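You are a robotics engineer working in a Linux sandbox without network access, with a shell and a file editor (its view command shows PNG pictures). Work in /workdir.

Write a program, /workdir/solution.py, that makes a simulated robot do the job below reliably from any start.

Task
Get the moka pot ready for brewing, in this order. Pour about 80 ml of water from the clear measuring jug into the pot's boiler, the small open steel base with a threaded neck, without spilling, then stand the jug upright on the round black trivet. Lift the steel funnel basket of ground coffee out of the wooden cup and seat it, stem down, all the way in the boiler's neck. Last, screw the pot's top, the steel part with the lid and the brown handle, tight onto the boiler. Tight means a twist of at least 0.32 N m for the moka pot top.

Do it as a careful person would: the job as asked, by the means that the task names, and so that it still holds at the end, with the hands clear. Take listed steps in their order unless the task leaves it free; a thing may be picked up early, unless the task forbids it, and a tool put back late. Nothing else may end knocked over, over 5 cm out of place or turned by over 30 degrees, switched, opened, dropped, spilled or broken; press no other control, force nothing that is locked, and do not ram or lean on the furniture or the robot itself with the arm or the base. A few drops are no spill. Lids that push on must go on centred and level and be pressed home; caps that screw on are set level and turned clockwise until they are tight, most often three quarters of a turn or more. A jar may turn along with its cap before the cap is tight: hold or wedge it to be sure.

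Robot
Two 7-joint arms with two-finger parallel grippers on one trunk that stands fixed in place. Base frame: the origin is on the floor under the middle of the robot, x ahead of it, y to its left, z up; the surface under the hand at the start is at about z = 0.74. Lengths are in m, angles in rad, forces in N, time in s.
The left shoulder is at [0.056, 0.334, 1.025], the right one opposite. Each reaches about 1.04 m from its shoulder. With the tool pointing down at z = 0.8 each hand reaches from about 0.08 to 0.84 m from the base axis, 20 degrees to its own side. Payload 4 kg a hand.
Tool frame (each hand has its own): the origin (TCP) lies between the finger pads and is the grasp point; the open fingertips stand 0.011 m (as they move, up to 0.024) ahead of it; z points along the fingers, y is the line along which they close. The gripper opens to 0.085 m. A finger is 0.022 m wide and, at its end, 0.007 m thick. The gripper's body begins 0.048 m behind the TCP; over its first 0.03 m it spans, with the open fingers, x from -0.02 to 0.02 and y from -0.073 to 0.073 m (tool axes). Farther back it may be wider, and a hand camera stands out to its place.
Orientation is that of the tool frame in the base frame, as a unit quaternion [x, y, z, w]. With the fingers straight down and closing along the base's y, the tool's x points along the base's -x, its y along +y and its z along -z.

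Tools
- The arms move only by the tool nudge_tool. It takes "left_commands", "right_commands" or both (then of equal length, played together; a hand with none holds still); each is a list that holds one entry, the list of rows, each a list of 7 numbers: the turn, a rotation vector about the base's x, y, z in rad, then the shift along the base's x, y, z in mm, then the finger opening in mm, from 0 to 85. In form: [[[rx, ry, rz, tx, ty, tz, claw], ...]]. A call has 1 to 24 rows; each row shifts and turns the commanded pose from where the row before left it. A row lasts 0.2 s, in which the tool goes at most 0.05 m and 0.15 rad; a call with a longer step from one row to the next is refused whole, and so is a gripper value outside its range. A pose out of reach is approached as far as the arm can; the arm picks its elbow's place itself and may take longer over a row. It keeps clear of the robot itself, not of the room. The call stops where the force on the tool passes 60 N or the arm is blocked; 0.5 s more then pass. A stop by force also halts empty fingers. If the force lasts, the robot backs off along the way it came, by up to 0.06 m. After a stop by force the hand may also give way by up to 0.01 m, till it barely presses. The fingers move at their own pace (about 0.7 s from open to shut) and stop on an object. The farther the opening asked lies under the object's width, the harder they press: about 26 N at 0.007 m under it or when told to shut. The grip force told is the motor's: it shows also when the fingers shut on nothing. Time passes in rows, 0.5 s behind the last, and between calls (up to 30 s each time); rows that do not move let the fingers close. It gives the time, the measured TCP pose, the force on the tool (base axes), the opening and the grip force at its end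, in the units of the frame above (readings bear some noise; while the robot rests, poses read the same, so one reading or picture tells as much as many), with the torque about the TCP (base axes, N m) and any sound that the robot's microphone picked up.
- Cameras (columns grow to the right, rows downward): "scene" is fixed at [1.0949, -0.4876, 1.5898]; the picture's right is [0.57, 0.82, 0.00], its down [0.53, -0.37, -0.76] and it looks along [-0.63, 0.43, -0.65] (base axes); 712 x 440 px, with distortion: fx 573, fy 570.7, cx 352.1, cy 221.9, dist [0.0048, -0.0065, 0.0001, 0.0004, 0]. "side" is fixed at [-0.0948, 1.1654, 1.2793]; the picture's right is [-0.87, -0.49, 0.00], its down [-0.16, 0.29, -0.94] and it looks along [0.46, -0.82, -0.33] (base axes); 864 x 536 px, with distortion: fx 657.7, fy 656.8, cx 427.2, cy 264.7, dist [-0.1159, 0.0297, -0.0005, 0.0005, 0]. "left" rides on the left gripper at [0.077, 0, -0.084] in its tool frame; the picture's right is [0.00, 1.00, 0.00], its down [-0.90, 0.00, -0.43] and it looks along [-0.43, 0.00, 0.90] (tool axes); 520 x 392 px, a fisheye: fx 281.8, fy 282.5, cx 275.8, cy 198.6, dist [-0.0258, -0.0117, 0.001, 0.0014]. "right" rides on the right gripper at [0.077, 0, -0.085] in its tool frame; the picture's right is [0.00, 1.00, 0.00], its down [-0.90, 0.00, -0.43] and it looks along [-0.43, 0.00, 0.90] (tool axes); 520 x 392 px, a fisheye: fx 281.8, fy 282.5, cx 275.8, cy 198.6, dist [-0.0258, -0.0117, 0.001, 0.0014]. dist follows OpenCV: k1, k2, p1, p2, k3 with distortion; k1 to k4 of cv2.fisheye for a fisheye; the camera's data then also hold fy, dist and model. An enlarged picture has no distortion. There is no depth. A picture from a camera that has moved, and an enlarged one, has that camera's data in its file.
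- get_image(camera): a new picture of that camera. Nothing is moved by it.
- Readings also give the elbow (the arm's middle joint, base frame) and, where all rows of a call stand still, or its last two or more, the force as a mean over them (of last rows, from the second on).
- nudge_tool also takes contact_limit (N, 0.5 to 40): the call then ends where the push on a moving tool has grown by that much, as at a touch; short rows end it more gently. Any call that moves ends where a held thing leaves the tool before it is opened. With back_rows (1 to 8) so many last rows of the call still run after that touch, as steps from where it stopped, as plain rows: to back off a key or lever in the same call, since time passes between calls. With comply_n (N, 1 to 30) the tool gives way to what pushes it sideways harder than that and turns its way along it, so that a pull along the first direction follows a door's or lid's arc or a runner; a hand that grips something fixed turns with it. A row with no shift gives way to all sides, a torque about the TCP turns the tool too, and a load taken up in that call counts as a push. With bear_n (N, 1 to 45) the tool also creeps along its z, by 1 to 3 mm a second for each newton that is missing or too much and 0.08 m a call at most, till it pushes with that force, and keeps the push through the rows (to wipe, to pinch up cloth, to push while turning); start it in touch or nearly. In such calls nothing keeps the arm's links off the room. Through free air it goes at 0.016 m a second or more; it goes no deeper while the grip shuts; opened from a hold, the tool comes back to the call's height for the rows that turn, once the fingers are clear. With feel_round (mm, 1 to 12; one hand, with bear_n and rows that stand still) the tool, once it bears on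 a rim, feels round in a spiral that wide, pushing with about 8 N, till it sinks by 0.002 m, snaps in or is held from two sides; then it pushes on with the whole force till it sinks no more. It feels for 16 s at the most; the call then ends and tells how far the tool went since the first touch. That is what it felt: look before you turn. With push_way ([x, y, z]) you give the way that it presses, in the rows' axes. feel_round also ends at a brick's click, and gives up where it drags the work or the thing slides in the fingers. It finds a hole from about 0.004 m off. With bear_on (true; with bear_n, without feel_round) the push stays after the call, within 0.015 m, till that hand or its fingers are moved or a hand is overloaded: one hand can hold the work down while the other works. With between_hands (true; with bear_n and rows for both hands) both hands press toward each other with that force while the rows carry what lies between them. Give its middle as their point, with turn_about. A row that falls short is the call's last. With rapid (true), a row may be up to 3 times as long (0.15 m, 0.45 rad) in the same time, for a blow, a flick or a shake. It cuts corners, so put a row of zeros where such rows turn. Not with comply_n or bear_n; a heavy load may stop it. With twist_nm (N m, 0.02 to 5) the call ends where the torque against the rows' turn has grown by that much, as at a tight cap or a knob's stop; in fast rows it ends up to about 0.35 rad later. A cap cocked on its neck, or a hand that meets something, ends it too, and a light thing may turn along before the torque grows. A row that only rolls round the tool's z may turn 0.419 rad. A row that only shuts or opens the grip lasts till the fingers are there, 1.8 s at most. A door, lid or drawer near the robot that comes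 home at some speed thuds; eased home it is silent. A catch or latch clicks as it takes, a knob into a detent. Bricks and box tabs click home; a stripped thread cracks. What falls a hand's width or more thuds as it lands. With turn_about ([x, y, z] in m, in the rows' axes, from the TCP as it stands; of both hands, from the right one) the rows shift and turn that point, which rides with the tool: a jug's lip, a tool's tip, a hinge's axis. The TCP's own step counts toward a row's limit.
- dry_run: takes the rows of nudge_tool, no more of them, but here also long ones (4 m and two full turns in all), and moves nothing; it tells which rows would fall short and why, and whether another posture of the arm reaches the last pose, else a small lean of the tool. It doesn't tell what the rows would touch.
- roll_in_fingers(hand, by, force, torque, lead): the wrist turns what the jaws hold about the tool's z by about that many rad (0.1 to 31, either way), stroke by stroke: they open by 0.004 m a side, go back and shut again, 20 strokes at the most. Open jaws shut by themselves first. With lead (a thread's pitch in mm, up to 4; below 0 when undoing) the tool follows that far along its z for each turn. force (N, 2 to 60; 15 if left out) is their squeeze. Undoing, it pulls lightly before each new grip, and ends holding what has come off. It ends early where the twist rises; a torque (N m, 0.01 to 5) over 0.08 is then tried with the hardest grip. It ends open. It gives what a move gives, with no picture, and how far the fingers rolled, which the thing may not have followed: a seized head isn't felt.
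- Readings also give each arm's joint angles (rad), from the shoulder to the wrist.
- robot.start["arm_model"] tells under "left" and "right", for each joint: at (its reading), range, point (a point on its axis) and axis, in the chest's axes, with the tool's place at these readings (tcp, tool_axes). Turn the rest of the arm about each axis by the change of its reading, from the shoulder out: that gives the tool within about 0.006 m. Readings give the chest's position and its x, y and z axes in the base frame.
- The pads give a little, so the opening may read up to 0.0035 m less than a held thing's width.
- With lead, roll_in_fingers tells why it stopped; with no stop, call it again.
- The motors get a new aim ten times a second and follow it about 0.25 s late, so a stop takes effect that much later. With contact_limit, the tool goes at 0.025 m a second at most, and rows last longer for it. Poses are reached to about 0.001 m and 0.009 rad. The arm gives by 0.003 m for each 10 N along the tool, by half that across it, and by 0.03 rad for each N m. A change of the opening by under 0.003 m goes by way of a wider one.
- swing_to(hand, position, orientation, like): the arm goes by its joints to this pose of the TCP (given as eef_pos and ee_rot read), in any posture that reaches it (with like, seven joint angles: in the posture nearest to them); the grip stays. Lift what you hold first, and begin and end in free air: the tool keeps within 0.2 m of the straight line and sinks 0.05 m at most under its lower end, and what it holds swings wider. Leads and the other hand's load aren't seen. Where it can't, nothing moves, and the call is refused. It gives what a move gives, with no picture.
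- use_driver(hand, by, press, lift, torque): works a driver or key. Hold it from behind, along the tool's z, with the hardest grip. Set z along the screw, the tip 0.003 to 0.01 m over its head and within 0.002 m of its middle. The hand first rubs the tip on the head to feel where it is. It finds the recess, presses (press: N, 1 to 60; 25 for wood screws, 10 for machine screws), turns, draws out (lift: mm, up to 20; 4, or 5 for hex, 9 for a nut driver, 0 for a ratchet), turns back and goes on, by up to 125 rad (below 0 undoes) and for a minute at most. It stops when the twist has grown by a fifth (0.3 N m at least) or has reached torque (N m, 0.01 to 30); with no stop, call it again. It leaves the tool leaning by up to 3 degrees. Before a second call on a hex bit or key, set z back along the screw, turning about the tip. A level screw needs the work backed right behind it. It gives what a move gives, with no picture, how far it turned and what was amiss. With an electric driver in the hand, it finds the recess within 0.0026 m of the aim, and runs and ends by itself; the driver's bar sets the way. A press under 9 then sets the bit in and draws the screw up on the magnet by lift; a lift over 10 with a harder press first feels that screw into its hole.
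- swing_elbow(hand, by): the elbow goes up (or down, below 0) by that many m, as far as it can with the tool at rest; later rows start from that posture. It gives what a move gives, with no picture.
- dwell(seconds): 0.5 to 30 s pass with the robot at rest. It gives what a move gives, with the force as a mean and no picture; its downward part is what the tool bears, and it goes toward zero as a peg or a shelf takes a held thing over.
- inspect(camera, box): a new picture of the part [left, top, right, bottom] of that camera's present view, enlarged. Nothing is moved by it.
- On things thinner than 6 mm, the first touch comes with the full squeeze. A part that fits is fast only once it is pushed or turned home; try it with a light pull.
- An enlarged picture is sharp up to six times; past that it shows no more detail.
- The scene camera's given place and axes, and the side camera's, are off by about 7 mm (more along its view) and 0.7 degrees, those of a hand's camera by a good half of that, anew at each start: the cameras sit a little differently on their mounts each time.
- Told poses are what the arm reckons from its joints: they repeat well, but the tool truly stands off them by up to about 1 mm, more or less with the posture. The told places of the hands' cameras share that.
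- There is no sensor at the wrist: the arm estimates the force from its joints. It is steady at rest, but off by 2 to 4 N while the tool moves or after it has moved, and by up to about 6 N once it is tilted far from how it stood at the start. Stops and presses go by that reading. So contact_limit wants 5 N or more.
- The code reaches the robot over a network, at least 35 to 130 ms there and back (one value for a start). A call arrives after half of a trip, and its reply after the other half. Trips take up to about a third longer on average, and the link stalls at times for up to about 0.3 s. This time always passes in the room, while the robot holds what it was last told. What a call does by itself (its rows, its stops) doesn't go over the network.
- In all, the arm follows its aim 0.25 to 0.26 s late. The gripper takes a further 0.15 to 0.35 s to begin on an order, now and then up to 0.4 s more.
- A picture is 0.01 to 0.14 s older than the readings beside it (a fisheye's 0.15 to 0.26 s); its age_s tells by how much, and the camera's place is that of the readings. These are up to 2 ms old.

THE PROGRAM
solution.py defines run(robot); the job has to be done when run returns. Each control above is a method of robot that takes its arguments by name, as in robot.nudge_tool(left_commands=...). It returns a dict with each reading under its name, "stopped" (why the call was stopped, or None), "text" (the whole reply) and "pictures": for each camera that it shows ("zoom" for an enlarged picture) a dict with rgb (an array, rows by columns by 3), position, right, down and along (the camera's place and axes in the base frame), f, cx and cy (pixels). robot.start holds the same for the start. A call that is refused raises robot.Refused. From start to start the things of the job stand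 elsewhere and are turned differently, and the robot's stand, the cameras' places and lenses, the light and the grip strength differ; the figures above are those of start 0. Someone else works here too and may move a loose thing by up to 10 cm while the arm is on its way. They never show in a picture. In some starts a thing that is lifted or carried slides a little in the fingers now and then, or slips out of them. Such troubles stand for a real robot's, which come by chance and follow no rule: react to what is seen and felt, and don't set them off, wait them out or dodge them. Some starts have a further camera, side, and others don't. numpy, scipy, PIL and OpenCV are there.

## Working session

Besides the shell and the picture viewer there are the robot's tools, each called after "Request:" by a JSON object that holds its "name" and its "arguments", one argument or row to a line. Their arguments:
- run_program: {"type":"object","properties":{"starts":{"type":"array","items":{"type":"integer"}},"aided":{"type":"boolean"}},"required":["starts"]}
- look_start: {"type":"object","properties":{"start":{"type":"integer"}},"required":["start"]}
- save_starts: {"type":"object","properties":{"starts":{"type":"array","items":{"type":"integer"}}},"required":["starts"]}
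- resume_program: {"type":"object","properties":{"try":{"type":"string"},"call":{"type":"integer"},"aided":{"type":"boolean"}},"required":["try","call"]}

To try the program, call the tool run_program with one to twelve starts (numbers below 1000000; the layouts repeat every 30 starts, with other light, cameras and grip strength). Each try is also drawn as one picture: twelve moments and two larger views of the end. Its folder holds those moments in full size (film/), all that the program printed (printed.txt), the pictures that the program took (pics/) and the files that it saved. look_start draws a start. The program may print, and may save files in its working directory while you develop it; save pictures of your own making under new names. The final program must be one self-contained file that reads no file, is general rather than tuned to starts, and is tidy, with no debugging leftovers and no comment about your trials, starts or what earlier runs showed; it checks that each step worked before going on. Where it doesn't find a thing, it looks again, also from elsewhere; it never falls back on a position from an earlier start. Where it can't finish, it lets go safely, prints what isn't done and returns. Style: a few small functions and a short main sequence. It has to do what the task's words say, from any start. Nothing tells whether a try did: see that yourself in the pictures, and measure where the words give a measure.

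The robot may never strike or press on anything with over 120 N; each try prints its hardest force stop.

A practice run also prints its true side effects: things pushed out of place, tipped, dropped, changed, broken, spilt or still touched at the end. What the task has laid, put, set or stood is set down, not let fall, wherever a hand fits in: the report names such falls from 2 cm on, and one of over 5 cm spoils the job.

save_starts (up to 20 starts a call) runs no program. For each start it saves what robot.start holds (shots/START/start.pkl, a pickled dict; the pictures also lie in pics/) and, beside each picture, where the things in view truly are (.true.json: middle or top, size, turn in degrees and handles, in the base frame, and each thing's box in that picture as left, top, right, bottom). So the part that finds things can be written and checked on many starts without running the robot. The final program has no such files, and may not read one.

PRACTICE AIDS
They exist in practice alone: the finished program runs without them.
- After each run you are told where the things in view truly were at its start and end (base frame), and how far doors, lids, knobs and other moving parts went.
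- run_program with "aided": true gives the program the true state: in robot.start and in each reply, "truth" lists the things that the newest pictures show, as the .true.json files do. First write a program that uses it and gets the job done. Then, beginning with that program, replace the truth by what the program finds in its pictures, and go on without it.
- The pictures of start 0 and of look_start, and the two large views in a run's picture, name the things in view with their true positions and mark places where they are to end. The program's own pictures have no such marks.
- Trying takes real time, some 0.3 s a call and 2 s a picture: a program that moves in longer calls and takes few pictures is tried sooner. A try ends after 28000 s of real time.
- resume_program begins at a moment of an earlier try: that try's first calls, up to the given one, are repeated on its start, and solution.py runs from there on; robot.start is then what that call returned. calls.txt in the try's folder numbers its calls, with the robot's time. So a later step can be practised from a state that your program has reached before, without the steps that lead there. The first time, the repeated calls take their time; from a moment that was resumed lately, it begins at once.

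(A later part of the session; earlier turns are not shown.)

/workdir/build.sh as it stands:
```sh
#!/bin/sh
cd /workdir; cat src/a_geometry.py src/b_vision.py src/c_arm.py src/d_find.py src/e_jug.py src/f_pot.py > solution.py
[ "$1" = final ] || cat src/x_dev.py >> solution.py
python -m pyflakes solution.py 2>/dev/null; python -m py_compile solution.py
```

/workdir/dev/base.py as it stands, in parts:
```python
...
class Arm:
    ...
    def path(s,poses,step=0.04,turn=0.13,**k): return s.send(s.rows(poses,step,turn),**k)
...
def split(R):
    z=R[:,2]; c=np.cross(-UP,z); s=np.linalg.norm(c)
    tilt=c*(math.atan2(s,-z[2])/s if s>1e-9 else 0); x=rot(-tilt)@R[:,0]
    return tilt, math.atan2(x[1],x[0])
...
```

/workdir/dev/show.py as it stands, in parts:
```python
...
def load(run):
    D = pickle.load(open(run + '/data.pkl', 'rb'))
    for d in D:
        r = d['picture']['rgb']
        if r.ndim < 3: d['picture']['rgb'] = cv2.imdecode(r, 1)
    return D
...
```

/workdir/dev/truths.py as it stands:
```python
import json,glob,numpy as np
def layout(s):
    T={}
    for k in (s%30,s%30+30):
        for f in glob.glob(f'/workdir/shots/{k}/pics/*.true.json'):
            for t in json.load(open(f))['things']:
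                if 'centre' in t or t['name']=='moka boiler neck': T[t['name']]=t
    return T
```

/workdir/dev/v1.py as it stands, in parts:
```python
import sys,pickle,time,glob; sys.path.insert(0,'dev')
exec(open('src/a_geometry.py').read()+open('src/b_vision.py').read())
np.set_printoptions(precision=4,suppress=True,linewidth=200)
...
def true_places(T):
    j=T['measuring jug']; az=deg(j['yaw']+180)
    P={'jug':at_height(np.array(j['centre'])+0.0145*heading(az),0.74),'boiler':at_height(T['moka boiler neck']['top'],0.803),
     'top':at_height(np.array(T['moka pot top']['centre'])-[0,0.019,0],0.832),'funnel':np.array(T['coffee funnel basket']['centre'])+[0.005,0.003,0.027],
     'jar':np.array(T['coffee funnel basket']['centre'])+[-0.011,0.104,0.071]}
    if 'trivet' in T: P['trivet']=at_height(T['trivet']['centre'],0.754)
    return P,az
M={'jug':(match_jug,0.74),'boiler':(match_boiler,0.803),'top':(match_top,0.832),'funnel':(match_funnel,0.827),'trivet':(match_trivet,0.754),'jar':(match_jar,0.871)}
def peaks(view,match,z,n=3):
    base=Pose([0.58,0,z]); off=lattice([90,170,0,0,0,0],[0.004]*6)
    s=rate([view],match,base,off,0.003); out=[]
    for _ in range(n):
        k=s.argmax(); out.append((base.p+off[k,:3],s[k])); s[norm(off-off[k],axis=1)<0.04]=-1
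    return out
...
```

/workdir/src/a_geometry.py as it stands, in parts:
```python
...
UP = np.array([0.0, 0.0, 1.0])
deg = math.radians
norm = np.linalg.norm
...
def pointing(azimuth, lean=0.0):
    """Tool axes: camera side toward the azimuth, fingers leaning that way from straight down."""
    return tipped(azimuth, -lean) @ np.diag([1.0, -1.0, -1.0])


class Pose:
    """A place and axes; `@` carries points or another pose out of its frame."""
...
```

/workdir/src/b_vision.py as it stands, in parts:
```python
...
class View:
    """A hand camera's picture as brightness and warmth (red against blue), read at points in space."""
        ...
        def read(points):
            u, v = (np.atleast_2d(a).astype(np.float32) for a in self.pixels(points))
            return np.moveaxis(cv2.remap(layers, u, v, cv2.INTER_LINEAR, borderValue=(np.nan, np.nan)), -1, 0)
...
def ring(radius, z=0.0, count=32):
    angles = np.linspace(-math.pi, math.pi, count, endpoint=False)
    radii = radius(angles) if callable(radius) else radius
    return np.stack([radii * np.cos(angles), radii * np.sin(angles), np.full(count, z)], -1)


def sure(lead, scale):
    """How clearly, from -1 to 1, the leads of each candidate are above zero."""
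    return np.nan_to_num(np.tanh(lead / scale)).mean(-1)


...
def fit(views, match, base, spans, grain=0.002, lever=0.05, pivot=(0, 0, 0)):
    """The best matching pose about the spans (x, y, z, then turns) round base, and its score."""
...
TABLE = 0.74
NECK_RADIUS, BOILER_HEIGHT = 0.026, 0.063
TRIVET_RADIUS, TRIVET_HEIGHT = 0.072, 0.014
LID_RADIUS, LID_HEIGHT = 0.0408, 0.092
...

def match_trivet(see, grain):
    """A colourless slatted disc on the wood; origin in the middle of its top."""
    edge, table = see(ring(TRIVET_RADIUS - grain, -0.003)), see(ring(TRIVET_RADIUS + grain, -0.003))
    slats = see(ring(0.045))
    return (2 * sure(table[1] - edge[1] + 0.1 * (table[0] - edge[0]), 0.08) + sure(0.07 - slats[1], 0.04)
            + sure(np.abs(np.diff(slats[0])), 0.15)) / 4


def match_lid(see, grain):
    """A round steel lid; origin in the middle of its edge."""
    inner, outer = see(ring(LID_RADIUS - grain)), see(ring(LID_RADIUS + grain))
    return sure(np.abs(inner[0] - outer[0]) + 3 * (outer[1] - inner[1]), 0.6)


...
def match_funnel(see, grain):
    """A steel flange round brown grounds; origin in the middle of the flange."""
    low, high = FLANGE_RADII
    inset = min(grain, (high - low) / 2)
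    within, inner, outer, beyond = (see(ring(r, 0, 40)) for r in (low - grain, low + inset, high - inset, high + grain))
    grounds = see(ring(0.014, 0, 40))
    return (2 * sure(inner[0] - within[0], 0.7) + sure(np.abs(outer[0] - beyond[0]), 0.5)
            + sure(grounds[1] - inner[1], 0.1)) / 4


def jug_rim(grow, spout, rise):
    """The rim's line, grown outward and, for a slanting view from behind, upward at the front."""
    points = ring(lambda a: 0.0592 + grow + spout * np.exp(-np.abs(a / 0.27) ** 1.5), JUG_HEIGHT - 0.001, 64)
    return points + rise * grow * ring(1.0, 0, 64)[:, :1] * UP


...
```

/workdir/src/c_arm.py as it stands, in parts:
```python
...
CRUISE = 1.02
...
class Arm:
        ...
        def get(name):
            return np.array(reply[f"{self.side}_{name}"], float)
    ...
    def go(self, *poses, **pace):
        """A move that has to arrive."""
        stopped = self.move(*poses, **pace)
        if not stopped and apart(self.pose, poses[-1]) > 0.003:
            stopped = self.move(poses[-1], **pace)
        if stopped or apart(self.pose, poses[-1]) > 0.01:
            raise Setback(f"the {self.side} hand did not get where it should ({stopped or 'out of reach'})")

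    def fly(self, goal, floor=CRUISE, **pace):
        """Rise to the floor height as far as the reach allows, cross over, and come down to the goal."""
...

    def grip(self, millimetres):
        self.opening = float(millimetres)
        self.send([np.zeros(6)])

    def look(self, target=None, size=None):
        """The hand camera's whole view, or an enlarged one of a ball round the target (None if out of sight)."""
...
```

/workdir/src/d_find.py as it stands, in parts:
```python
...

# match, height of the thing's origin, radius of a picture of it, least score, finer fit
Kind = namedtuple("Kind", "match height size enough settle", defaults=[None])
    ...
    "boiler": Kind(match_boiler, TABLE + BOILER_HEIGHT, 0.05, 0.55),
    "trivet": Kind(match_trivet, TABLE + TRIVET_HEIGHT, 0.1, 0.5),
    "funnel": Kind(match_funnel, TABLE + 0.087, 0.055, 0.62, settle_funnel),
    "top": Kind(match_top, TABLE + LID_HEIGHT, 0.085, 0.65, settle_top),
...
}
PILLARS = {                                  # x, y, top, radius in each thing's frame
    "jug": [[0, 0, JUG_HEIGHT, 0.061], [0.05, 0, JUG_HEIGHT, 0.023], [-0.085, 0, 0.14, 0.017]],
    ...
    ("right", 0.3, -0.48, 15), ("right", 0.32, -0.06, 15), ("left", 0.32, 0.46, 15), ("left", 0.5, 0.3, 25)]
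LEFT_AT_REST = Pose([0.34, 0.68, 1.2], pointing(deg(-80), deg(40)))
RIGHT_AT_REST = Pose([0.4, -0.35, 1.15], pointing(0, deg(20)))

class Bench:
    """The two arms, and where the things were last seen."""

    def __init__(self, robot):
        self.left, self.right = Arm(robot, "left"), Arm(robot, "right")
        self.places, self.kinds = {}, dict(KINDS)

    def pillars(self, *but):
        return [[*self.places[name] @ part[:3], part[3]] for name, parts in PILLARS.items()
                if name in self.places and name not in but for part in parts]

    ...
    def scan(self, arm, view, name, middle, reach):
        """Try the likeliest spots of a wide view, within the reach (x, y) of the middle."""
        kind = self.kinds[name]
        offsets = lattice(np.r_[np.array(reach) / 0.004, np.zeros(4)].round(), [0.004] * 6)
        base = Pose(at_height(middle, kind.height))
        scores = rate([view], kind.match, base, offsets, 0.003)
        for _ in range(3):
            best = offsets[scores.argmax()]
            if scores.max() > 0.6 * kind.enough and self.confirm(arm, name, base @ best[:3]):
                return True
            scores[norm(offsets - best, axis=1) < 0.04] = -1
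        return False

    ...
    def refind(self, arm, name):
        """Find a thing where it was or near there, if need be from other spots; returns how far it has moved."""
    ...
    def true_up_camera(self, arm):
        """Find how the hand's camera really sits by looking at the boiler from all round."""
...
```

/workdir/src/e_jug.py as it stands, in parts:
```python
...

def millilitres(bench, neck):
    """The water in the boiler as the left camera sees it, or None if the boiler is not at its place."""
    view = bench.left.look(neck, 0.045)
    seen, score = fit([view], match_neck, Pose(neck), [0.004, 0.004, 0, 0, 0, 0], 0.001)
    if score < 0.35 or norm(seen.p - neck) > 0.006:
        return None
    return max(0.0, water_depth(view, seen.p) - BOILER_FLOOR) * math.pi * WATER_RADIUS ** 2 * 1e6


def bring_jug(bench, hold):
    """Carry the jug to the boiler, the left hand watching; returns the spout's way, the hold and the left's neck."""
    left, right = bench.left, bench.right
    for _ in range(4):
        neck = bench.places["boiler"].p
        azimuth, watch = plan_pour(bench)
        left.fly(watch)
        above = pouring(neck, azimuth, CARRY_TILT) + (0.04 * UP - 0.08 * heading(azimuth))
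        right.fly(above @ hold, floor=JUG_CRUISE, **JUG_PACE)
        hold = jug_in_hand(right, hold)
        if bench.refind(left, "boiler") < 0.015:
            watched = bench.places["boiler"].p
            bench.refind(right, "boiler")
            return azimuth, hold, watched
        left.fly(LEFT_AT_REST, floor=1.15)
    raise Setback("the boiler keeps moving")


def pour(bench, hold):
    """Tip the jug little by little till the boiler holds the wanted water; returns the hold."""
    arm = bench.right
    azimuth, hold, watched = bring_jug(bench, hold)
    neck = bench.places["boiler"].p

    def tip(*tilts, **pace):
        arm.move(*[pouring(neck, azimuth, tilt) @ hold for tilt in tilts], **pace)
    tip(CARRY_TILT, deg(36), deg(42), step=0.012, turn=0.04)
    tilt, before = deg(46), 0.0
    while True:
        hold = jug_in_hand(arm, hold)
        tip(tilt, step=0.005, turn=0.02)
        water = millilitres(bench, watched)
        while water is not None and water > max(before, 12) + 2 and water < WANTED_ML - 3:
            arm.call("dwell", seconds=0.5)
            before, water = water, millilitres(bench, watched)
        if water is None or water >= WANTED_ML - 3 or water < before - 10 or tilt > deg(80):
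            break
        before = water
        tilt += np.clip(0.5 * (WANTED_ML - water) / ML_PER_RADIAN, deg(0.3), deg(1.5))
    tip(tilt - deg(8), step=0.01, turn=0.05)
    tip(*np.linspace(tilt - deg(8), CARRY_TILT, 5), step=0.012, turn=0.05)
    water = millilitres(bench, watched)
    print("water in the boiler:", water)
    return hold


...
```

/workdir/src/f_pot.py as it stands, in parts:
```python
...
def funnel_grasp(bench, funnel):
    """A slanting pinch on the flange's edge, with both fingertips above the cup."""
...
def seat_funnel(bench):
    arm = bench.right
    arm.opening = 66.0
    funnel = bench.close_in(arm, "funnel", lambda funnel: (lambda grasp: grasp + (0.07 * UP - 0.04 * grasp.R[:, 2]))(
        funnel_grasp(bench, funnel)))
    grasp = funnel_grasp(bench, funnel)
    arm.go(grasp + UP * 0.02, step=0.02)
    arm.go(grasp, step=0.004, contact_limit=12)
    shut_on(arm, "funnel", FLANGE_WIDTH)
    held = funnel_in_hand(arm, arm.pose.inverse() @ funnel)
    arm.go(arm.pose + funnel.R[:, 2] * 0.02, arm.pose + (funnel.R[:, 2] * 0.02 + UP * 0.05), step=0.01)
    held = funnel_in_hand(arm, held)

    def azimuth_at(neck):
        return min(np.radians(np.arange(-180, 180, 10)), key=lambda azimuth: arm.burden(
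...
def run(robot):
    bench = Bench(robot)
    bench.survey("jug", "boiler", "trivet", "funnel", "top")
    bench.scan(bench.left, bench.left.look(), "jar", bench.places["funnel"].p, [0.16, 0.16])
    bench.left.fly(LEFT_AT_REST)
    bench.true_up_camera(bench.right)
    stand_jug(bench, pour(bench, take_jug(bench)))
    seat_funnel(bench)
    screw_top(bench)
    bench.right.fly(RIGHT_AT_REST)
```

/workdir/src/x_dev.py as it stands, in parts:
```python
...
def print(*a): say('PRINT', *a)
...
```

```bash
cd /workdir && python - <<'EOF'
import re
s=open('src/b_vision.py').read()
old=s[s.index('def match_trivet'):s.index('def match_lid')]
new='''def match_trivet(see, grain):
    """A colourless slatted disc on the wood; origin in the middle of its top."""
    edge, table = see(ring(TRIVET_RADIUS - grain, -0.003)), see(ring(TRIVET_RADIUS + grain, -0.003))
    slats = see(ring(0.045))
    return np.minimum(sure(table[1] - edge[1] + 0.1 * (table[0] - edge[0]), 0.08),
                      0.6 + 0.4 * sure(0.1 - slats[1], 0.04))


'''
s=s.replace(old,new)
old=s[s.index('    return (2 * sure(inner[0] - within[0], 0.7)'):s.index('def jug_rim')]
new='''    edges = (2 * sure(inner[0] - within[0], 0.7) + sure(np.abs(outer[0] - beyond[0]), 0.5)) / 3
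    return np.minimum(edges, sure(grounds[1] - inner[1], 0.08))


'''
s=s.replace(old,new)
open('src/b_vision.py','w').write(s)
EOF
cat > dev/v4.py <<'EOF'
import sys,pickle,time,glob; sys.path.insert(0,'dev')
from v1 import *
from show import load
for f in sorted(glob.glob('runs/015_*')+glob.glob('runs/016_*')):
    D=load(f); s=int(f.split('start')[1]); P,az=true_places({**layout(s),**D[-1]['truth']})
    for i,d in enumerate(D):
        v=View(d['picture'],Pose(*d['tool']))
        tag=d['tag']
        if tag=='survey' or tag[-2:]==['run','look']:
            line=f'{s} {d["side"][0]} '
            for k in ('funnel','trivet','jar'):
                m,z=M[k]; pk=peaks(v,m,z)
                line+=f'{k}:'+' '.join(('*' if k in P and norm(p-P[k])<0.02 else '')+f'{sc:.2f}' for p,sc in pk)+' | '
            print(line)
        elif 'fisheye' != d['picture'].get('model'):
            pic=d['picture']; h,w=pic['rgb'].shape[:2]
            ray=v.pose.R@[(w/2-pic['cx'])/pic['f'],(h/2-pic['cy'])/pic['f'],1]
            line=f'   {s} {tag if isinstance(tag,str) else d["n"]}'
            for k in ('funnel','trivet'):
                m,z=M[k]; c=v.pose.p+ray*(z-v.pose.p[2])/ray[2]
                p,sc=fit([v],m,Pose(c),[.024,.024,0,0,0,0])
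                if k=='funnel': p,sc=fit([v],match_funnel,p,[0.002, 0.002, 0.002, 0.25, 0.25, 0], 0.001, 0.02)
                line+=f' {k} '+('*' if k in P and norm(p.p-P[k])<0.02 else '')+f'{sc:.2f}'
            print(line)
EOF
python dev/v4.py 2>&1 | grep -v Warn
```

```text
1 l funnel:*0.28 0.27 0.23 | trivet:0.77 0.25 0.24 | jar:*0.72 0.70 0.68 | 
1 r funnel:0.44 0.28 *0.27 | trivet:0.67 0.32 0.31 | jar:0.94 *0.77 0.73 | 
   1 funnel funnel *0.78 trivet 0.17
   1 top funnel 0.15 trivet 0.11
   1 jug funnel 0.12 trivet 0.22
   1 boiler funnel 0.60 trivet 0.04
   1 jug funnel 0.06 trivet 0.13
   1 cal funnel 0.41 trivet 0.10
   1 cal funnel 0.40 trivet 0.10
   1 cal funnel 0.34 trivet 0.07
   1 cal funnel 0.35 trivet 0.08
   1 cal funnel 0.59 trivet 0.08
   1 cal funnel 0.33 trivet 0.09
   1 top funnel 0.14 trivet 0.16
   1 funnel funnel *0.87 trivet 0.12
   1 funnel funnel *0.70 trivet 0.13
2 l funnel:*0.34 0.27 0.27 | trivet:*0.61 0.30 0.29 | jar:0.74 *0.72 0.71 | 
2 r funnel:0.27 0.27 0.26 | trivet:*0.84 0.27 0.27 | jar:*0.80 0.69 0.67 | 
   2 trivet funnel 0.14 trivet *0.56
   2 funnel funnel *0.80 trivet 0.15
   2 top funnel 0.18 trivet 0.10
   2 jug funnel 0.13 trivet 0.21
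   2 boiler funnel 0.44 trivet 0.10
   2 jug funnel 0.12 trivet 0.15
   2 cal funnel 0.46 trivet 0.09
   2 cal funnel 0.44 trivet 0.09
   2 cal funnel 0.48 trivet 0.07
   2 cal funnel 0.38 trivet 0.08
   2 cal funnel 0.62 trivet 0.07
   2 cal funnel 0.44 trivet 0.08
   2 top funnel 0.12 trivet 0.15
   2 funnel funnel *0.87 trivet 0.16
   2 funnel funnel *0.70 trivet 0.09
4 l funnel:*0.44 0.30 0.25 | trivet:*0.62 0.31 0.30 | jar:*0.78 0.72 0.71 | 
4 r funnel:0.30 0.28 *0.28 | trivet:*0.54 0.32 0.30 | jar:0.95 *0.83 0.70 | 
   4 trivet funnel 0.16 trivet *0.44
   4 funnel funnel *0.83 trivet 0.11
   4 top funnel 0.14 trivet 0.12
   4 jug funnel 0.10 trivet 0.22
   4 boiler funnel 0.27 trivet 0.08
   4 jug funnel 0.09 trivet 0.16
   4 cal funnel 0.44 trivet 0.12
   4 cal funnel 0.33 trivet 0.08
   4 cal funnel 0.39 trivet 0.12
   4 cal funnel 0.34 trivet 0.08
   4 cal funnel 0.58 trivet 0.09
   4 cal funnel 0.36 trivet 0.08
   4 top funnel 0.14 trivet 0.15
   4 funnel funnel *0.87 trivet 0.14
   4 funnel funnel *0.74 trivet 0.14
5 l funnel:*0.50 0.31 0.24 | trivet:*0.60 0.27 0.26 | jar:*0.80 0.72 0.66 | 
5 r funnel:*0.30 0.28 0.26 | trivet:*0.57 0.32 0.25 | jar:0.94 *0.84 0.74 | 
   5 funnel funnel *0.84 trivet 0.12
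   5 top funnel 0.13 trivet 0.14
   5 jug funnel 0.10 trivet 0.06
   5 boiler funnel 0.29 trivet 0.09
   5 jug funnel 0.05 trivet 0.15
   5 cal funnel 0.45 trivet 0.08
   5 cal funnel 0.40 trivet 0.10
   5 cal funnel 0.39 trivet 0.12
   5 cal funnel 0.34 trivet 0.08
   5 cal funnel 0.63 trivet 0.08
   5 cal funnel 0.50 trivet 0.13
   5 top funnel 0.12 trivet 0.16
   5 funnel funnel *0.88 trivet 0.15
   5 funnel funnel *0.71 trivet 0.13
7 l funnel:*0.44 0.32 0.26 | trivet:0.77 0.34 0.31 | jar:*0.75 0.71 0.71 | 
7 r funnel:*0.26 0.26 0.24 | trivet:0.55 0.29 0.26 | jar:0.93 *0.85 0.73 | 
   7 funnel funnel *0.82 trivet 0.14
   7 top funnel 0.18 trivet 0.11
   7 jug funnel 0.08 trivet 0.13
   7 boiler funnel 0.09 trivet 0.11
   7 jug funnel 0.06 trivet 0.15
   7 cal funnel 0.43 trivet 0.11
   7 cal funnel 0.48 trivet 0.10
   7 cal funnel 0.47 trivet 0.07
   7 cal funnel 0.35 trivet 0.09
   7 cal funnel 0.63 trivet 0.11
   7 cal funnel 0.44 trivet 0.12
   7 top funnel 0.12 trivet 0.14
   7 funnel funnel *0.87 trivet 0.14
   7 funnel funnel *0.69 trivet 0.11
   4 4 funnel 0.11 trivet 0.22
   4 5 funnel 0.30 trivet 0.09
   4 6 funnel 0.08 trivet 0.15
   4 7 funnel 0.08 trivet 0.09
   4 8 funnel 0.08 trivet 0.09
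   4 9 funnel 0.29 trivet 0.08
   4 10 funnel 0.18 trivet 0.15
   4 14 funnel 0.16 trivet *0.54
   4 16 funnel 0.02 trivet 0.11
   4 17 funnel 0.02 trivet 0.03
   4 18 funnel 0.08 trivet 0.09
```

```bash
cd /workdir && python - <<'EOF'
s=open('src/b_vision.py').read()
s=s.replace("sure(grounds[1] - inner[1], 0.08))","sure(grounds[1] - inner[1] - 0.08, 0.05))")
s=s.replace("""    edge, table = see(ring(TRIVET_RADIUS - grain, -0.003)), see(ring(TRIVET_RADIUS + grain, -0.003))
""","""    edge, table = (see(ring(TRIVET_RADIUS + side * (grain + 0.001), -0.003)) for side in (-1, 1))
""")
open('src/b_vision.py','w').write(s)
s=open('src/d_find.py').read()
s=s.replace('TABLE + TRIVET_HEIGHT, 0.1, 0.5)','TABLE + TRIVET_HEIGHT, 0.1, 0.4)').replace('0.055, 0.62, settle_funnel','0.055, 0.55, settle_funnel')
s=s.replace("Pose([0.34, 0.68, 1.2], pointing(deg(-80), deg(40)))","Pose([0.36, 0.6, 1.18], pointing(deg(-20), deg(22)))")
open('src/d_find.py','w').write(s)
EOF
python dev/v4.py 2>&1 | grep -v Warn | awk '/\*/ || ($4>0.25) || ($6>0.25)'; ./build.sh
```

```text
1 l funnel:*0.28 0.12 0.03 | trivet:0.86 0.28 0.28 | jar:*0.72 0.70 0.68 | 
1 r funnel:*0.25 0.08 0.04 | trivet:0.78 0.36 0.35 | jar:0.94 *0.77 0.73 | 
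   1 funnel funnel *0.78 trivet 0.23
   1 jug funnel -0.01 trivet 0.29
   1 funnel funnel *0.85 trivet 0.20
   1 funnel funnel *0.70 trivet 0.21
2 l funnel:*0.34 0.15 0.05 | trivet:*0.68 0.37 0.33 | jar:0.74 *0.72 0.71 | 
2 r funnel:*0.26 0.10 0.05 | trivet:*0.90 0.32 0.31 | jar:*0.80 0.69 0.67 | 
   2 trivet funnel -0.11 trivet *0.73
   2 funnel funnel *0.80 trivet 0.19
   2 jug funnel -0.02 trivet 0.28
   2 funnel funnel *0.87 trivet 0.24
   2 funnel funnel *0.70 trivet 0.17
4 l funnel:*0.44 0.12 0.03 | trivet:*0.69 0.38 0.35 | jar:*0.78 0.72 0.71 | 
4 r funnel:*0.24 0.07 0.00 | trivet:*0.64 0.39 0.34 | jar:0.95 *0.83 0.70 | 
   4 trivet funnel -0.20 trivet *0.74
   4 funnel funnel *0.83 trivet 0.15
   4 jug funnel 0.04 trivet 0.31
   4 jug funnel -0.74 trivet 0.28
   4 funnel funnel *0.86 trivet 0.21
   4 funnel funnel *0.74 trivet 0.18
5 l funnel:*0.50 0.11 0.10 | trivet:*0.67 0.30 0.30 | jar:*0.80 0.72 0.66 | 
5 r funnel:*0.30 0.06 0.05 | trivet:*0.68 0.36 0.29 | jar:0.94 *0.84 0.74 | 
   5 funnel funnel *0.84 trivet 0.16
   5 top funnel 0.04 trivet 0.26
   5 funnel funnel *0.88 trivet 0.24
   5 funnel funnel *0.71 trivet 0.15
7 l funnel:*0.44 0.13 0.05 | trivet:0.86 0.39 0.36 | jar:*0.75 0.71 0.71 | 
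7 r funnel:*0.24 0.06 0.00 | trivet:0.66 0.32 0.29 | jar:0.93 *0.85 0.73 | 
   7 funnel funnel *0.82 trivet 0.21
   7 jug funnel -0.05 trivet 0.27
   7 funnel funnel *0.87 trivet 0.22
   7 funnel funnel *0.69 trivet 0.15
   4 4 funnel 0.05 trivet 0.30
   4 14 funnel -0.28 trivet *0.86
```

```bash
cd /workdir && python - <<'EOF'
s=open('src/d_find.py').read()
old=s[s.index("# match, height of the thing"):s.index("PILLARS =")]
new='''# match, height of the thing's origin, radius of a picture of it, least score in a wide and in a near view, finer fit
Kind = namedtuple("Kind", "match height size hint enough settle", defaults=[None])
KINDS = {
    "jug": Kind(match_jug, TABLE, 0.1, 0.22, 0.36, settle_jug),
    "boiler": Kind(match_boiler, TABLE + BOILER_HEIGHT, 0.05, 0.33, 0.55),
    "trivet": Kind(match_trivet, TABLE + TRIVET_HEIGHT, 0.1, 0.42, 0.5),
    "funnel": Kind(match_funnel, TABLE + 0.087, 0.055, 0.18, 0.5, settle_funnel),
    "top": Kind(match_top, TABLE + LID_HEIGHT, 0.085, 0.39, 0.65, settle_top),
    "jar": Kind(match_jar, TABLE + 0.131, 0.07, 0.6, 0.75),
}
'''
s=s.replace(old,new).replace("0.6 * kind.enough","kind.hint")
open('src/d_find.py','w').write(s)
s=open('src/f_pot.py').read()
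s=s.replace('''    bench.scan(bench.left, bench.left.look(), "jar", bench.places["funnel"].p, [0.16, 0.16])
''','')
s=s.replace('''    grasp = funnel_grasp(bench, funnel)
    arm.go(grasp + UP''','''    bench.scan(arm, arm.look(), "jar", funnel.p, [0.14, 0.14])
    grasp = funnel_grasp(bench, funnel)
    arm.go(grasp + UP''')
open('src/f_pot.py','w').write(s)
EOF
./build.sh
```

```text
(no output)
```

Request:
{"name": "run_program", "arguments": {
  "starts": [4],
  "aided": true
}}

```text
start 4: the program ran to its end; ended at 109 s after 75 calls; force stops 0; side effects: water jug is still touched; picture: runs/017_start4/film.png
truly, at the start (base frame, m): measuring jug middle [0.378, -0.146, 0.812], turned 171.0 degrees; moka boiler middle [0.32, 0.078, 0.771], turned 41.0 degrees; trivet top [0.317, 0.404, 0.754], turned 149.0 degrees; coffee funnel basket middle [0.742, 0.104, 0.8], turned -33.0 degrees; moka boiler neck top [0.318, 0.076, 0.746], turned 168.0 degrees; moka pot lid middle [0.53, -0.15, 0.836], turned to -0.0 degrees (shut 0.0, open 112.0); moka pot top middle [0.53, -0.131, 0.787], turned -90.0 degrees; jar lid middle [0.731, 0.208, 0.863], turned 8.0 degrees; trivet middle [0.317, 0.404, 0.747], turned 149.0 degrees; steel measuring spoon middle [0.537, -0.332, 0.743], turned 75.0 degrees; coffee bean jar middle [0.731, 0.208, 0.805], turned 8.0 degrees; tall tumbler middle [0.71, -0.31, 0.798], turned -90.0 degrees; wooden grounds cup middle [0.737, 0.101, 0.778], turned -70.0 degrees
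truly, at the end (base frame, m): measuring jug middle [0.415, -0.123, 1.007], turned -85.0 degrees; moka boiler middle [0.32, 0.078, 0.771], turned 41.0 degrees; trivet top [0.317, 0.404, 0.754], turned 149.0 degrees; coffee funnel basket middle [0.742, 0.104, 0.8], turned -33.0 degrees; moka boiler neck top [0.318, 0.076, 0.746], turned 168.0 degrees; moka pot lid middle [0.53, -0.15, 0.836], turned to -0.0 degrees (shut 0.0, open 112.0); trivet middle [0.317, 0.404, 0.747], turned 149.0 degrees; moka pot top middle [0.53, -0.131, 0.787], turned -90.0 degrees; steel measuring spoon middle [0.537, -0.332, 0.743], turned 75.0 degrees; tall tumbler middle [0.71, -0.31, 0.798], turned -90.0 degrees
truly, parts that move: moka pot lid turns from 0 (shut) to 112 (open) degrees: -0 at the start, -0 to -0 on the way, -0 at the end; frother switch slides from 0 (shut) to 8 (open) mm: 0 at the start, 0 to 0 on the way, 0 at the end
CRASH 
                             ~~~~~~~~~^^^^^^^^^^^^^
  File "solution.py", line 709, in bring_jug
    bench.refind(right, "boiler")
    ~~~~~~~~~~~~^^^^^^^^^^^^^^^^^
  File "solution.py", line 520, in refind
    raise Setback(f"lost sight of the {name}")
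<run_path>.Setback: lost sight of the boiler
```

```bash
cd /workdir; cat $(ls -d runs/* | tail -1)/log.txt
```

```text
[2] fly r [ 0.29  -0.28   1.193] strain 0.71 roll -0.43 0.01
[4] confirm r jug True [0.65, 0.82, 0.86] err [-0.4  5.8 -0.6] -9 [ 0.392 -0.143]
[5] confirm r boiler True [0.71] err [-0.8  6.7 -0. ] 0 [0.317 0.083]
[6] confirm r top True [0.84, 0.74] err [-0.9  4.2 -0. ] 97 [ 0.529 -0.146]
[8] fly l [0.29  0.26  1.193] strain 0.72 roll 0.56 0.9
[10] confirm l trivet True [0.86] err [2.9 2.3 0. ] 0 [0.32  0.406]
[11] fly l [0.599 0.16  1.188] strain 0.55 roll 0.43 0.22
[13] confirm l funnel True [0.59, 0.85] err [2.3 1.1 3.4] -1 [0.749 0.108]
[14] fly l [0.36 0.6  1.18] strain 0.77 roll -1.35 -0.81
[15] fly r [0.221 0.051 0.952] strain 0.69 roll -2.12 -2.37
[17] fly r [0.256 0.085 1.117] strain 0.71 roll -1.39 -1.53
[19] fly r [0.216 0.087 0.952] strain 0.35 roll -0.26 -0.66
[21] fly r [ 0.221 -0.029  1.094] strain 0.63 roll 1.28 1.39
[23] fly r [0.397 0.146 0.952] strain 0.74 roll 1.97 1.71
[25] fly r [0.325 0.027 0.997] strain 0.45 roll 0.98 0.96
[26] mount [ 4.1 -0.7  3. ] [ 0.19  0.1  -0.31] 0.2
[27] confirm r boiler True [0.75, 0.84, 0.77] err [-0.3  0.4 -0. ] 0 [0.318 0.076]
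[28] fly r [ 0.417 -0.147  1.046] strain 0.61 roll -0.68 -0.73
[29] confirm r jug True [0.8, 0.9, 0.95] err [-0.5  1.1 -0.8] -11 [ 0.392 -0.147]
[30] fly r [ 0.304 -0.13   0.924] strain 0.53 roll -0.72 -0.68
[37] fly r [ 0.356 -0.209  0.98 ] strain 0.65 roll 1.97 2.52
[38] confirm r jug True [0.6, 0.71, 0.74] err [ 0.1 -1.1  1.1] 89 [ 0.358 -0.112]
[43] jug in hand NEW 0.66 sag 0.4 [-3.8 -0.3  1. ] tilt 30.5 true 31 lip err [-0.2  3.1  0. ]
[44] fly l [0.301 0.268 0.996] strain 0.74 roll -2.25 -1.37
[45] fly r [ 0.34  -0.176  0.981] strain 0.61 roll 1.86 2.15
[46] jug in hand NEW 0.41 sag -0.3 [-8.6  1.2  4.7] tilt 29.4 true 31 lip err [ 1.2  5.8 -2.3]
[47] confirm l boiler True [0.67] err [-1.  -2.9 -0. ] 0 [0.317 0.073]
[48] confirm r boiler False [0.33] err [-1.  -2.9 -0. ]  [0.317 0.073]
[50] confirm r boiler False [0.33] err [-1.   1.1 -0. ]  [0.317 0.077]
[51] confirm r boiler False [0.21] err [-125.    17.1   -0. ]  [0.193 0.093]
[52] confirm r boiler False [0.19] err [-125.    85.1   -0. ]  [0.193 0.161]
[55] confirm r boiler False [0.5] err [-1.   1.1 -0. ]  [0.317 0.077]
[56] confirm r boiler False [0.23] err [-137.   125.1   -0. ]  [0.181 0.201]
[57] confirm r boiler False [0.26] err [-125.     5.1   -0. ]  [0.193 0.081]
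[60] confirm r boiler False [0.25] err [-129.    77.1   -0. ]  [0.189 0.153]
[61] confirm r boiler False [0.24] err [  63.  -122.9   -0. ]  [ 0.381 -0.047]
[62] confirm r boiler False [0.22] err [ -85.  -126.9   -0. ]  [ 0.233 -0.051]
[65] confirm r boiler False [0.24] err [-137.    45.1   -0. ]  [0.181 0.121]
[66] confirm r boiler False [0.3] err [-1.   5.1 -0. ]  [0.317 0.081]
[67] confirm r boiler False [0.24] err [-125.   -74.9   -0. ]  [0.193 0.001]
[70] confirm r boiler False [0.38] err [-5.   1.1 -0. ]  [0.313 0.077]
[73] confirm r boiler False [0.37] err [ 3.   1.1 -0. ]  [0.321 0.077]
[74] confirm r boiler False [0.21] err [-117.    97.1   -0. ]  [0.201 0.173]
[75] confirm r boiler False [0.25] err [ -97.  -142.9   -0. ]  [ 0.221 -0.067]
[75] Traceback (most recent call last):
  File "solution.py", line 976, in run
    try: _run(robot)
         ~~~~^^^^^^^
  File "solution.py", line 909, in run
    stand_jug(bench, pour(bench, take_jug(bench)))
                     ~~~~^^^^^^^^^^^^^^^^^^^^^^^^
  File "solution.py", line 718, in pour
    azimuth, hold, watched = bring_jug(bench, hold)
                             ~~~~~~~~~^^^^^^^^^^^^^
  File "solution.py", line 709, in bring_jug
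    bench.refind(right, "boiler")
    ~~~~~~~~~~~~^^^^^^^^^^^^^^^^^
  File "solution.py", line 520, in refind
    raise Setback(f"lost sight of the {name}")
<run_path>.Setback: lost sight of the boiler
```

```bash
cd /workdir && python dev/show.py 017 4 400 38-55
```

```text
11
```

View /tmp/m.png

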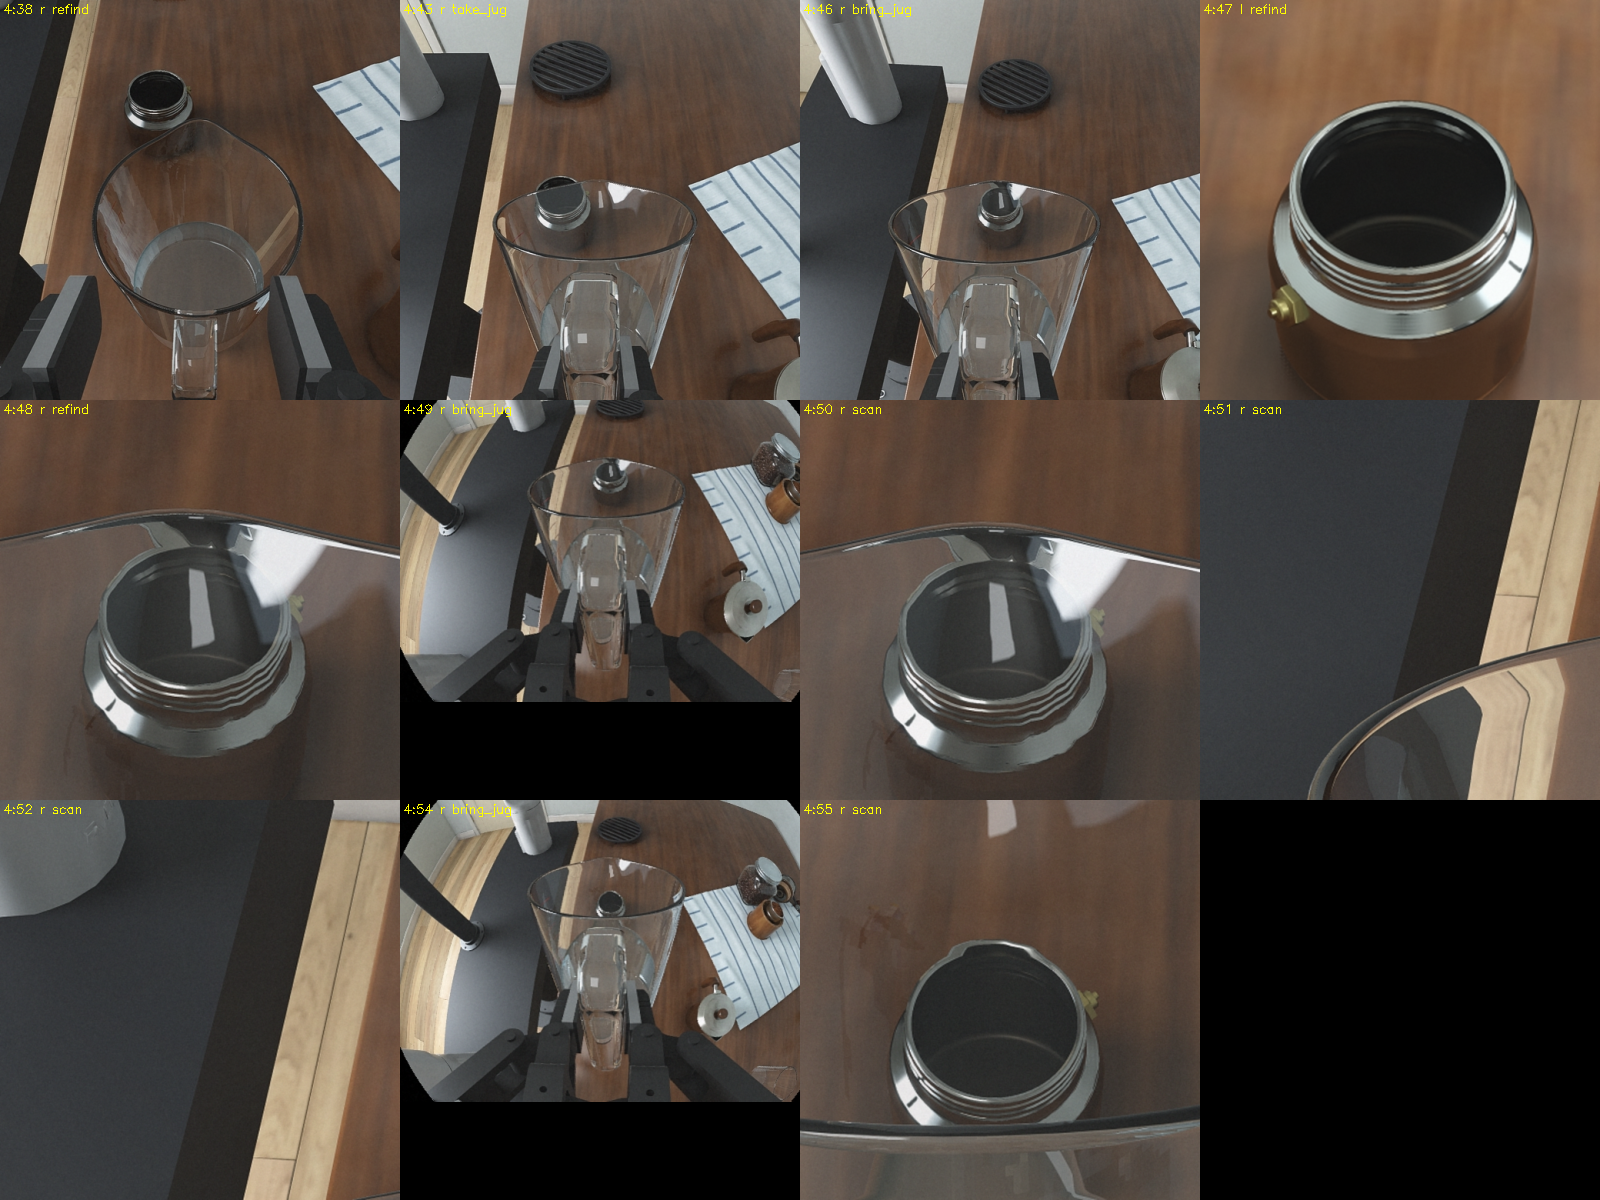

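View /workdir/runs/017_start4/film.png

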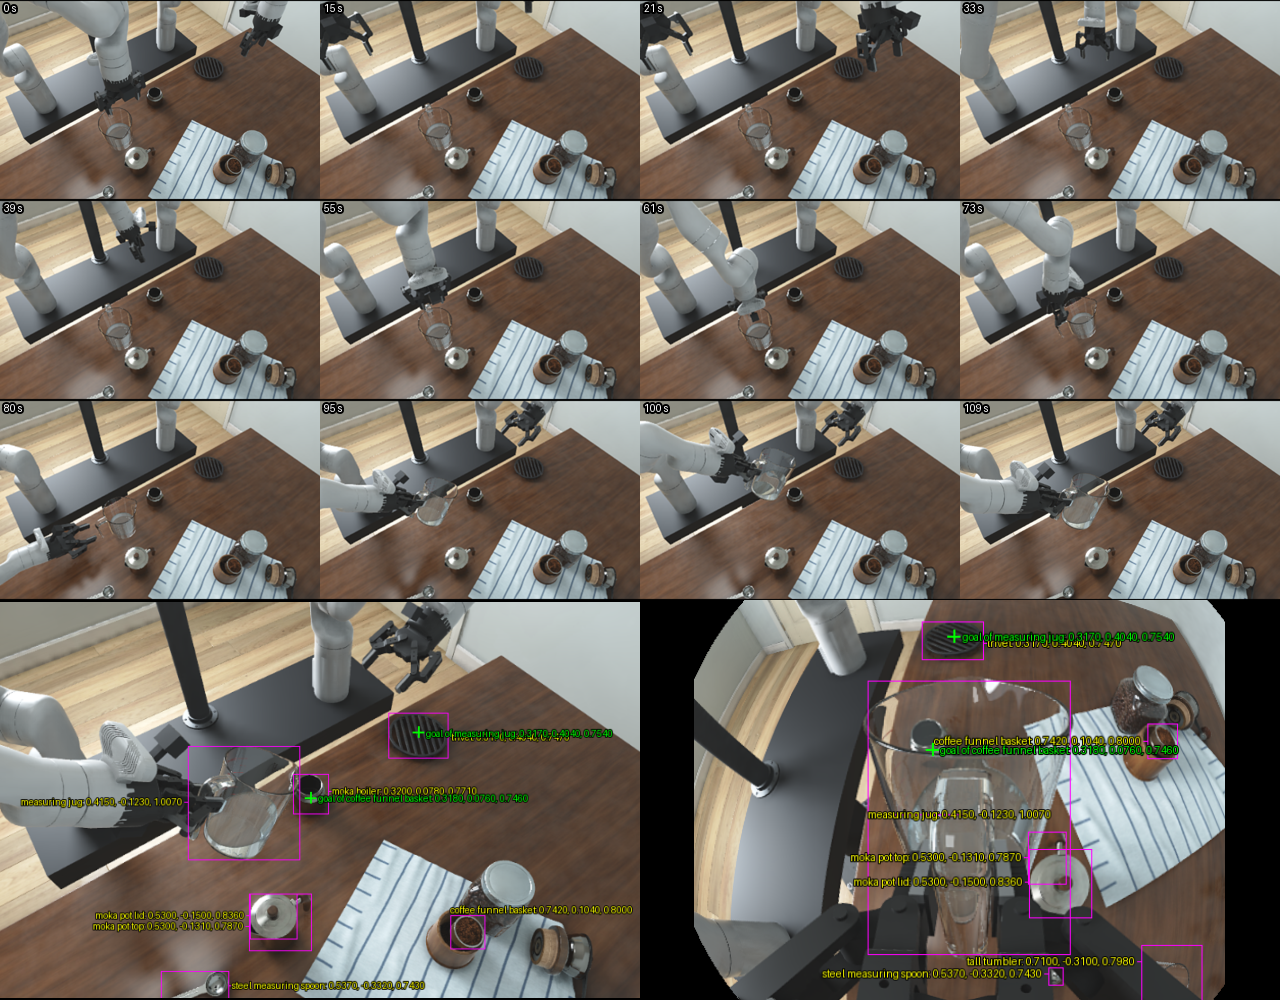

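```bash
cd /workdir && python - <<'EOF'
s=open('src/c_arm.py').read()
s=s.replace('''    def grip(self, millimetres):''','''    def rest(self, floor=CRUISE):
        """Go out of the way, to where the camera overlooks this side of the table."""
        self.fly(Pose([0.36, -0.6 * self.sign, 1.18], pointing(deg(20) * self.sign, deg(22))), floor)

    def grip(self, millimetres):''')
open('src/c_arm.py','w').write(s)
s=open('src/d_find.py').read()
s=s[:s.index('LEFT_AT_REST')]+s[s.index('\n\nclass Bench'):]
open('src/d_find.py','w').write(s)
s=open('src/e_jug.py').read()
s=s.replace('left.fly(LEFT_AT_REST, floor=1.15)','left.rest(floor=1.15)')
s=s.replace('''            watched = bench.places["boiler"].p
            bench.refind(right, "boiler")
            return azimuth, hold, watched''','''            return azimuth, hold''')
s=s.replace("returns the spout's way, the hold and the left's neck","returns the spout's way and the hold")
s=s.replace("azimuth, hold, watched = bring_jug","azimuth, hold = bring_jug").replace("millilitres(bench, watched)","millilitres(bench, neck)")
open('src/e_jug.py','w').write(s)
s=open('src/f_pot.py').read()
s=s.replace('''    bench.left.fly(LEFT_AT_REST)
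    bench.true_up_camera(bench.right)''','''    bench.right.rest()
    bench.true_up_camera(bench.left)
    bench.left.rest()
    bench.true_up_camera(bench.right)''').replace("bench.right.fly(RIGHT_AT_REST)","bench.right.rest()")
open('src/f_pot.py','w').write(s)
EOF
./build.sh
```

```text
(no output)
```

Request:
{"name": "run_program", "arguments": {
  "starts": [4],
  "aided": true
}}

```text
start 4: the program ran to its end; ended at 171 s after 118 calls; force stops 0; side effects: water jug is still touched; picture: runs/018_start4/film.png
truly, at the start (base frame, m): measuring jug middle [0.378, -0.146, 0.812], turned 171.0 degrees; moka boiler middle [0.32, 0.078, 0.771], turned 41.0 degrees; trivet top [0.317, 0.404, 0.754], turned 149.0 degrees; coffee funnel basket middle [0.742, 0.104, 0.8], turned -33.0 degrees; moka boiler neck top [0.318, 0.076, 0.746], turned 168.0 degrees; moka pot lid middle [0.53, -0.15, 0.836], turned to -0.0 degrees (shut 0.0, open 112.0); moka pot top middle [0.53, -0.131, 0.787], turned -90.0 degrees; jar lid middle [0.731, 0.208, 0.863], turned 8.0 degrees; trivet middle [0.317, 0.404, 0.747], turned 149.0 degrees; steel measuring spoon middle [0.537, -0.332, 0.743], turned 75.0 degrees; coffee bean jar middle [0.731, 0.208, 0.805], turned 8.0 degrees; tall tumbler middle [0.71, -0.31, 0.798], turned -90.0 degrees; wooden grounds cup middle [0.737, 0.101, 0.778], turned -70.0 degrees
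truly, at the end (base frame, m): measuring jug middle [0.251, 0.364, 0.969], turned -153.0 degrees; moka boiler middle [0.32, 0.078, 0.771], turned 41.0 degrees; trivet top [0.317, 0.404, 0.754], turned 149.0 degrees; coffee funnel basket middle [0.742, 0.104, 0.8], turned -33.0 degrees; moka boiler neck top [0.318, 0.076, 0.746], turned 168.0 degrees; trivet middle [0.317, 0.404, 0.747], turned 149.0 degrees
truly, parts that move: moka pot lid turns from 0 (shut) to 112 (open) degrees: -0 at the start, -0 to -0 on the way, -0 at the end; frother switch slides from 0 (shut) to 8 (open) mm: 0 at the start, 0 to 0 on the way, 0 at the end
CRASH 50, in fly
    self.go(*between, goal, **pace)
    ~~~~~~~^^^^^^^^^^^^^^^^^^^^^^^^
  File "solution.py", line 336, in go
    raise Setback(f"the {self.side} hand did not get where it should ({stopped or 'out of reach'})")
<run_path>.Setback: the right hand did not get where it should (out of reach)
```

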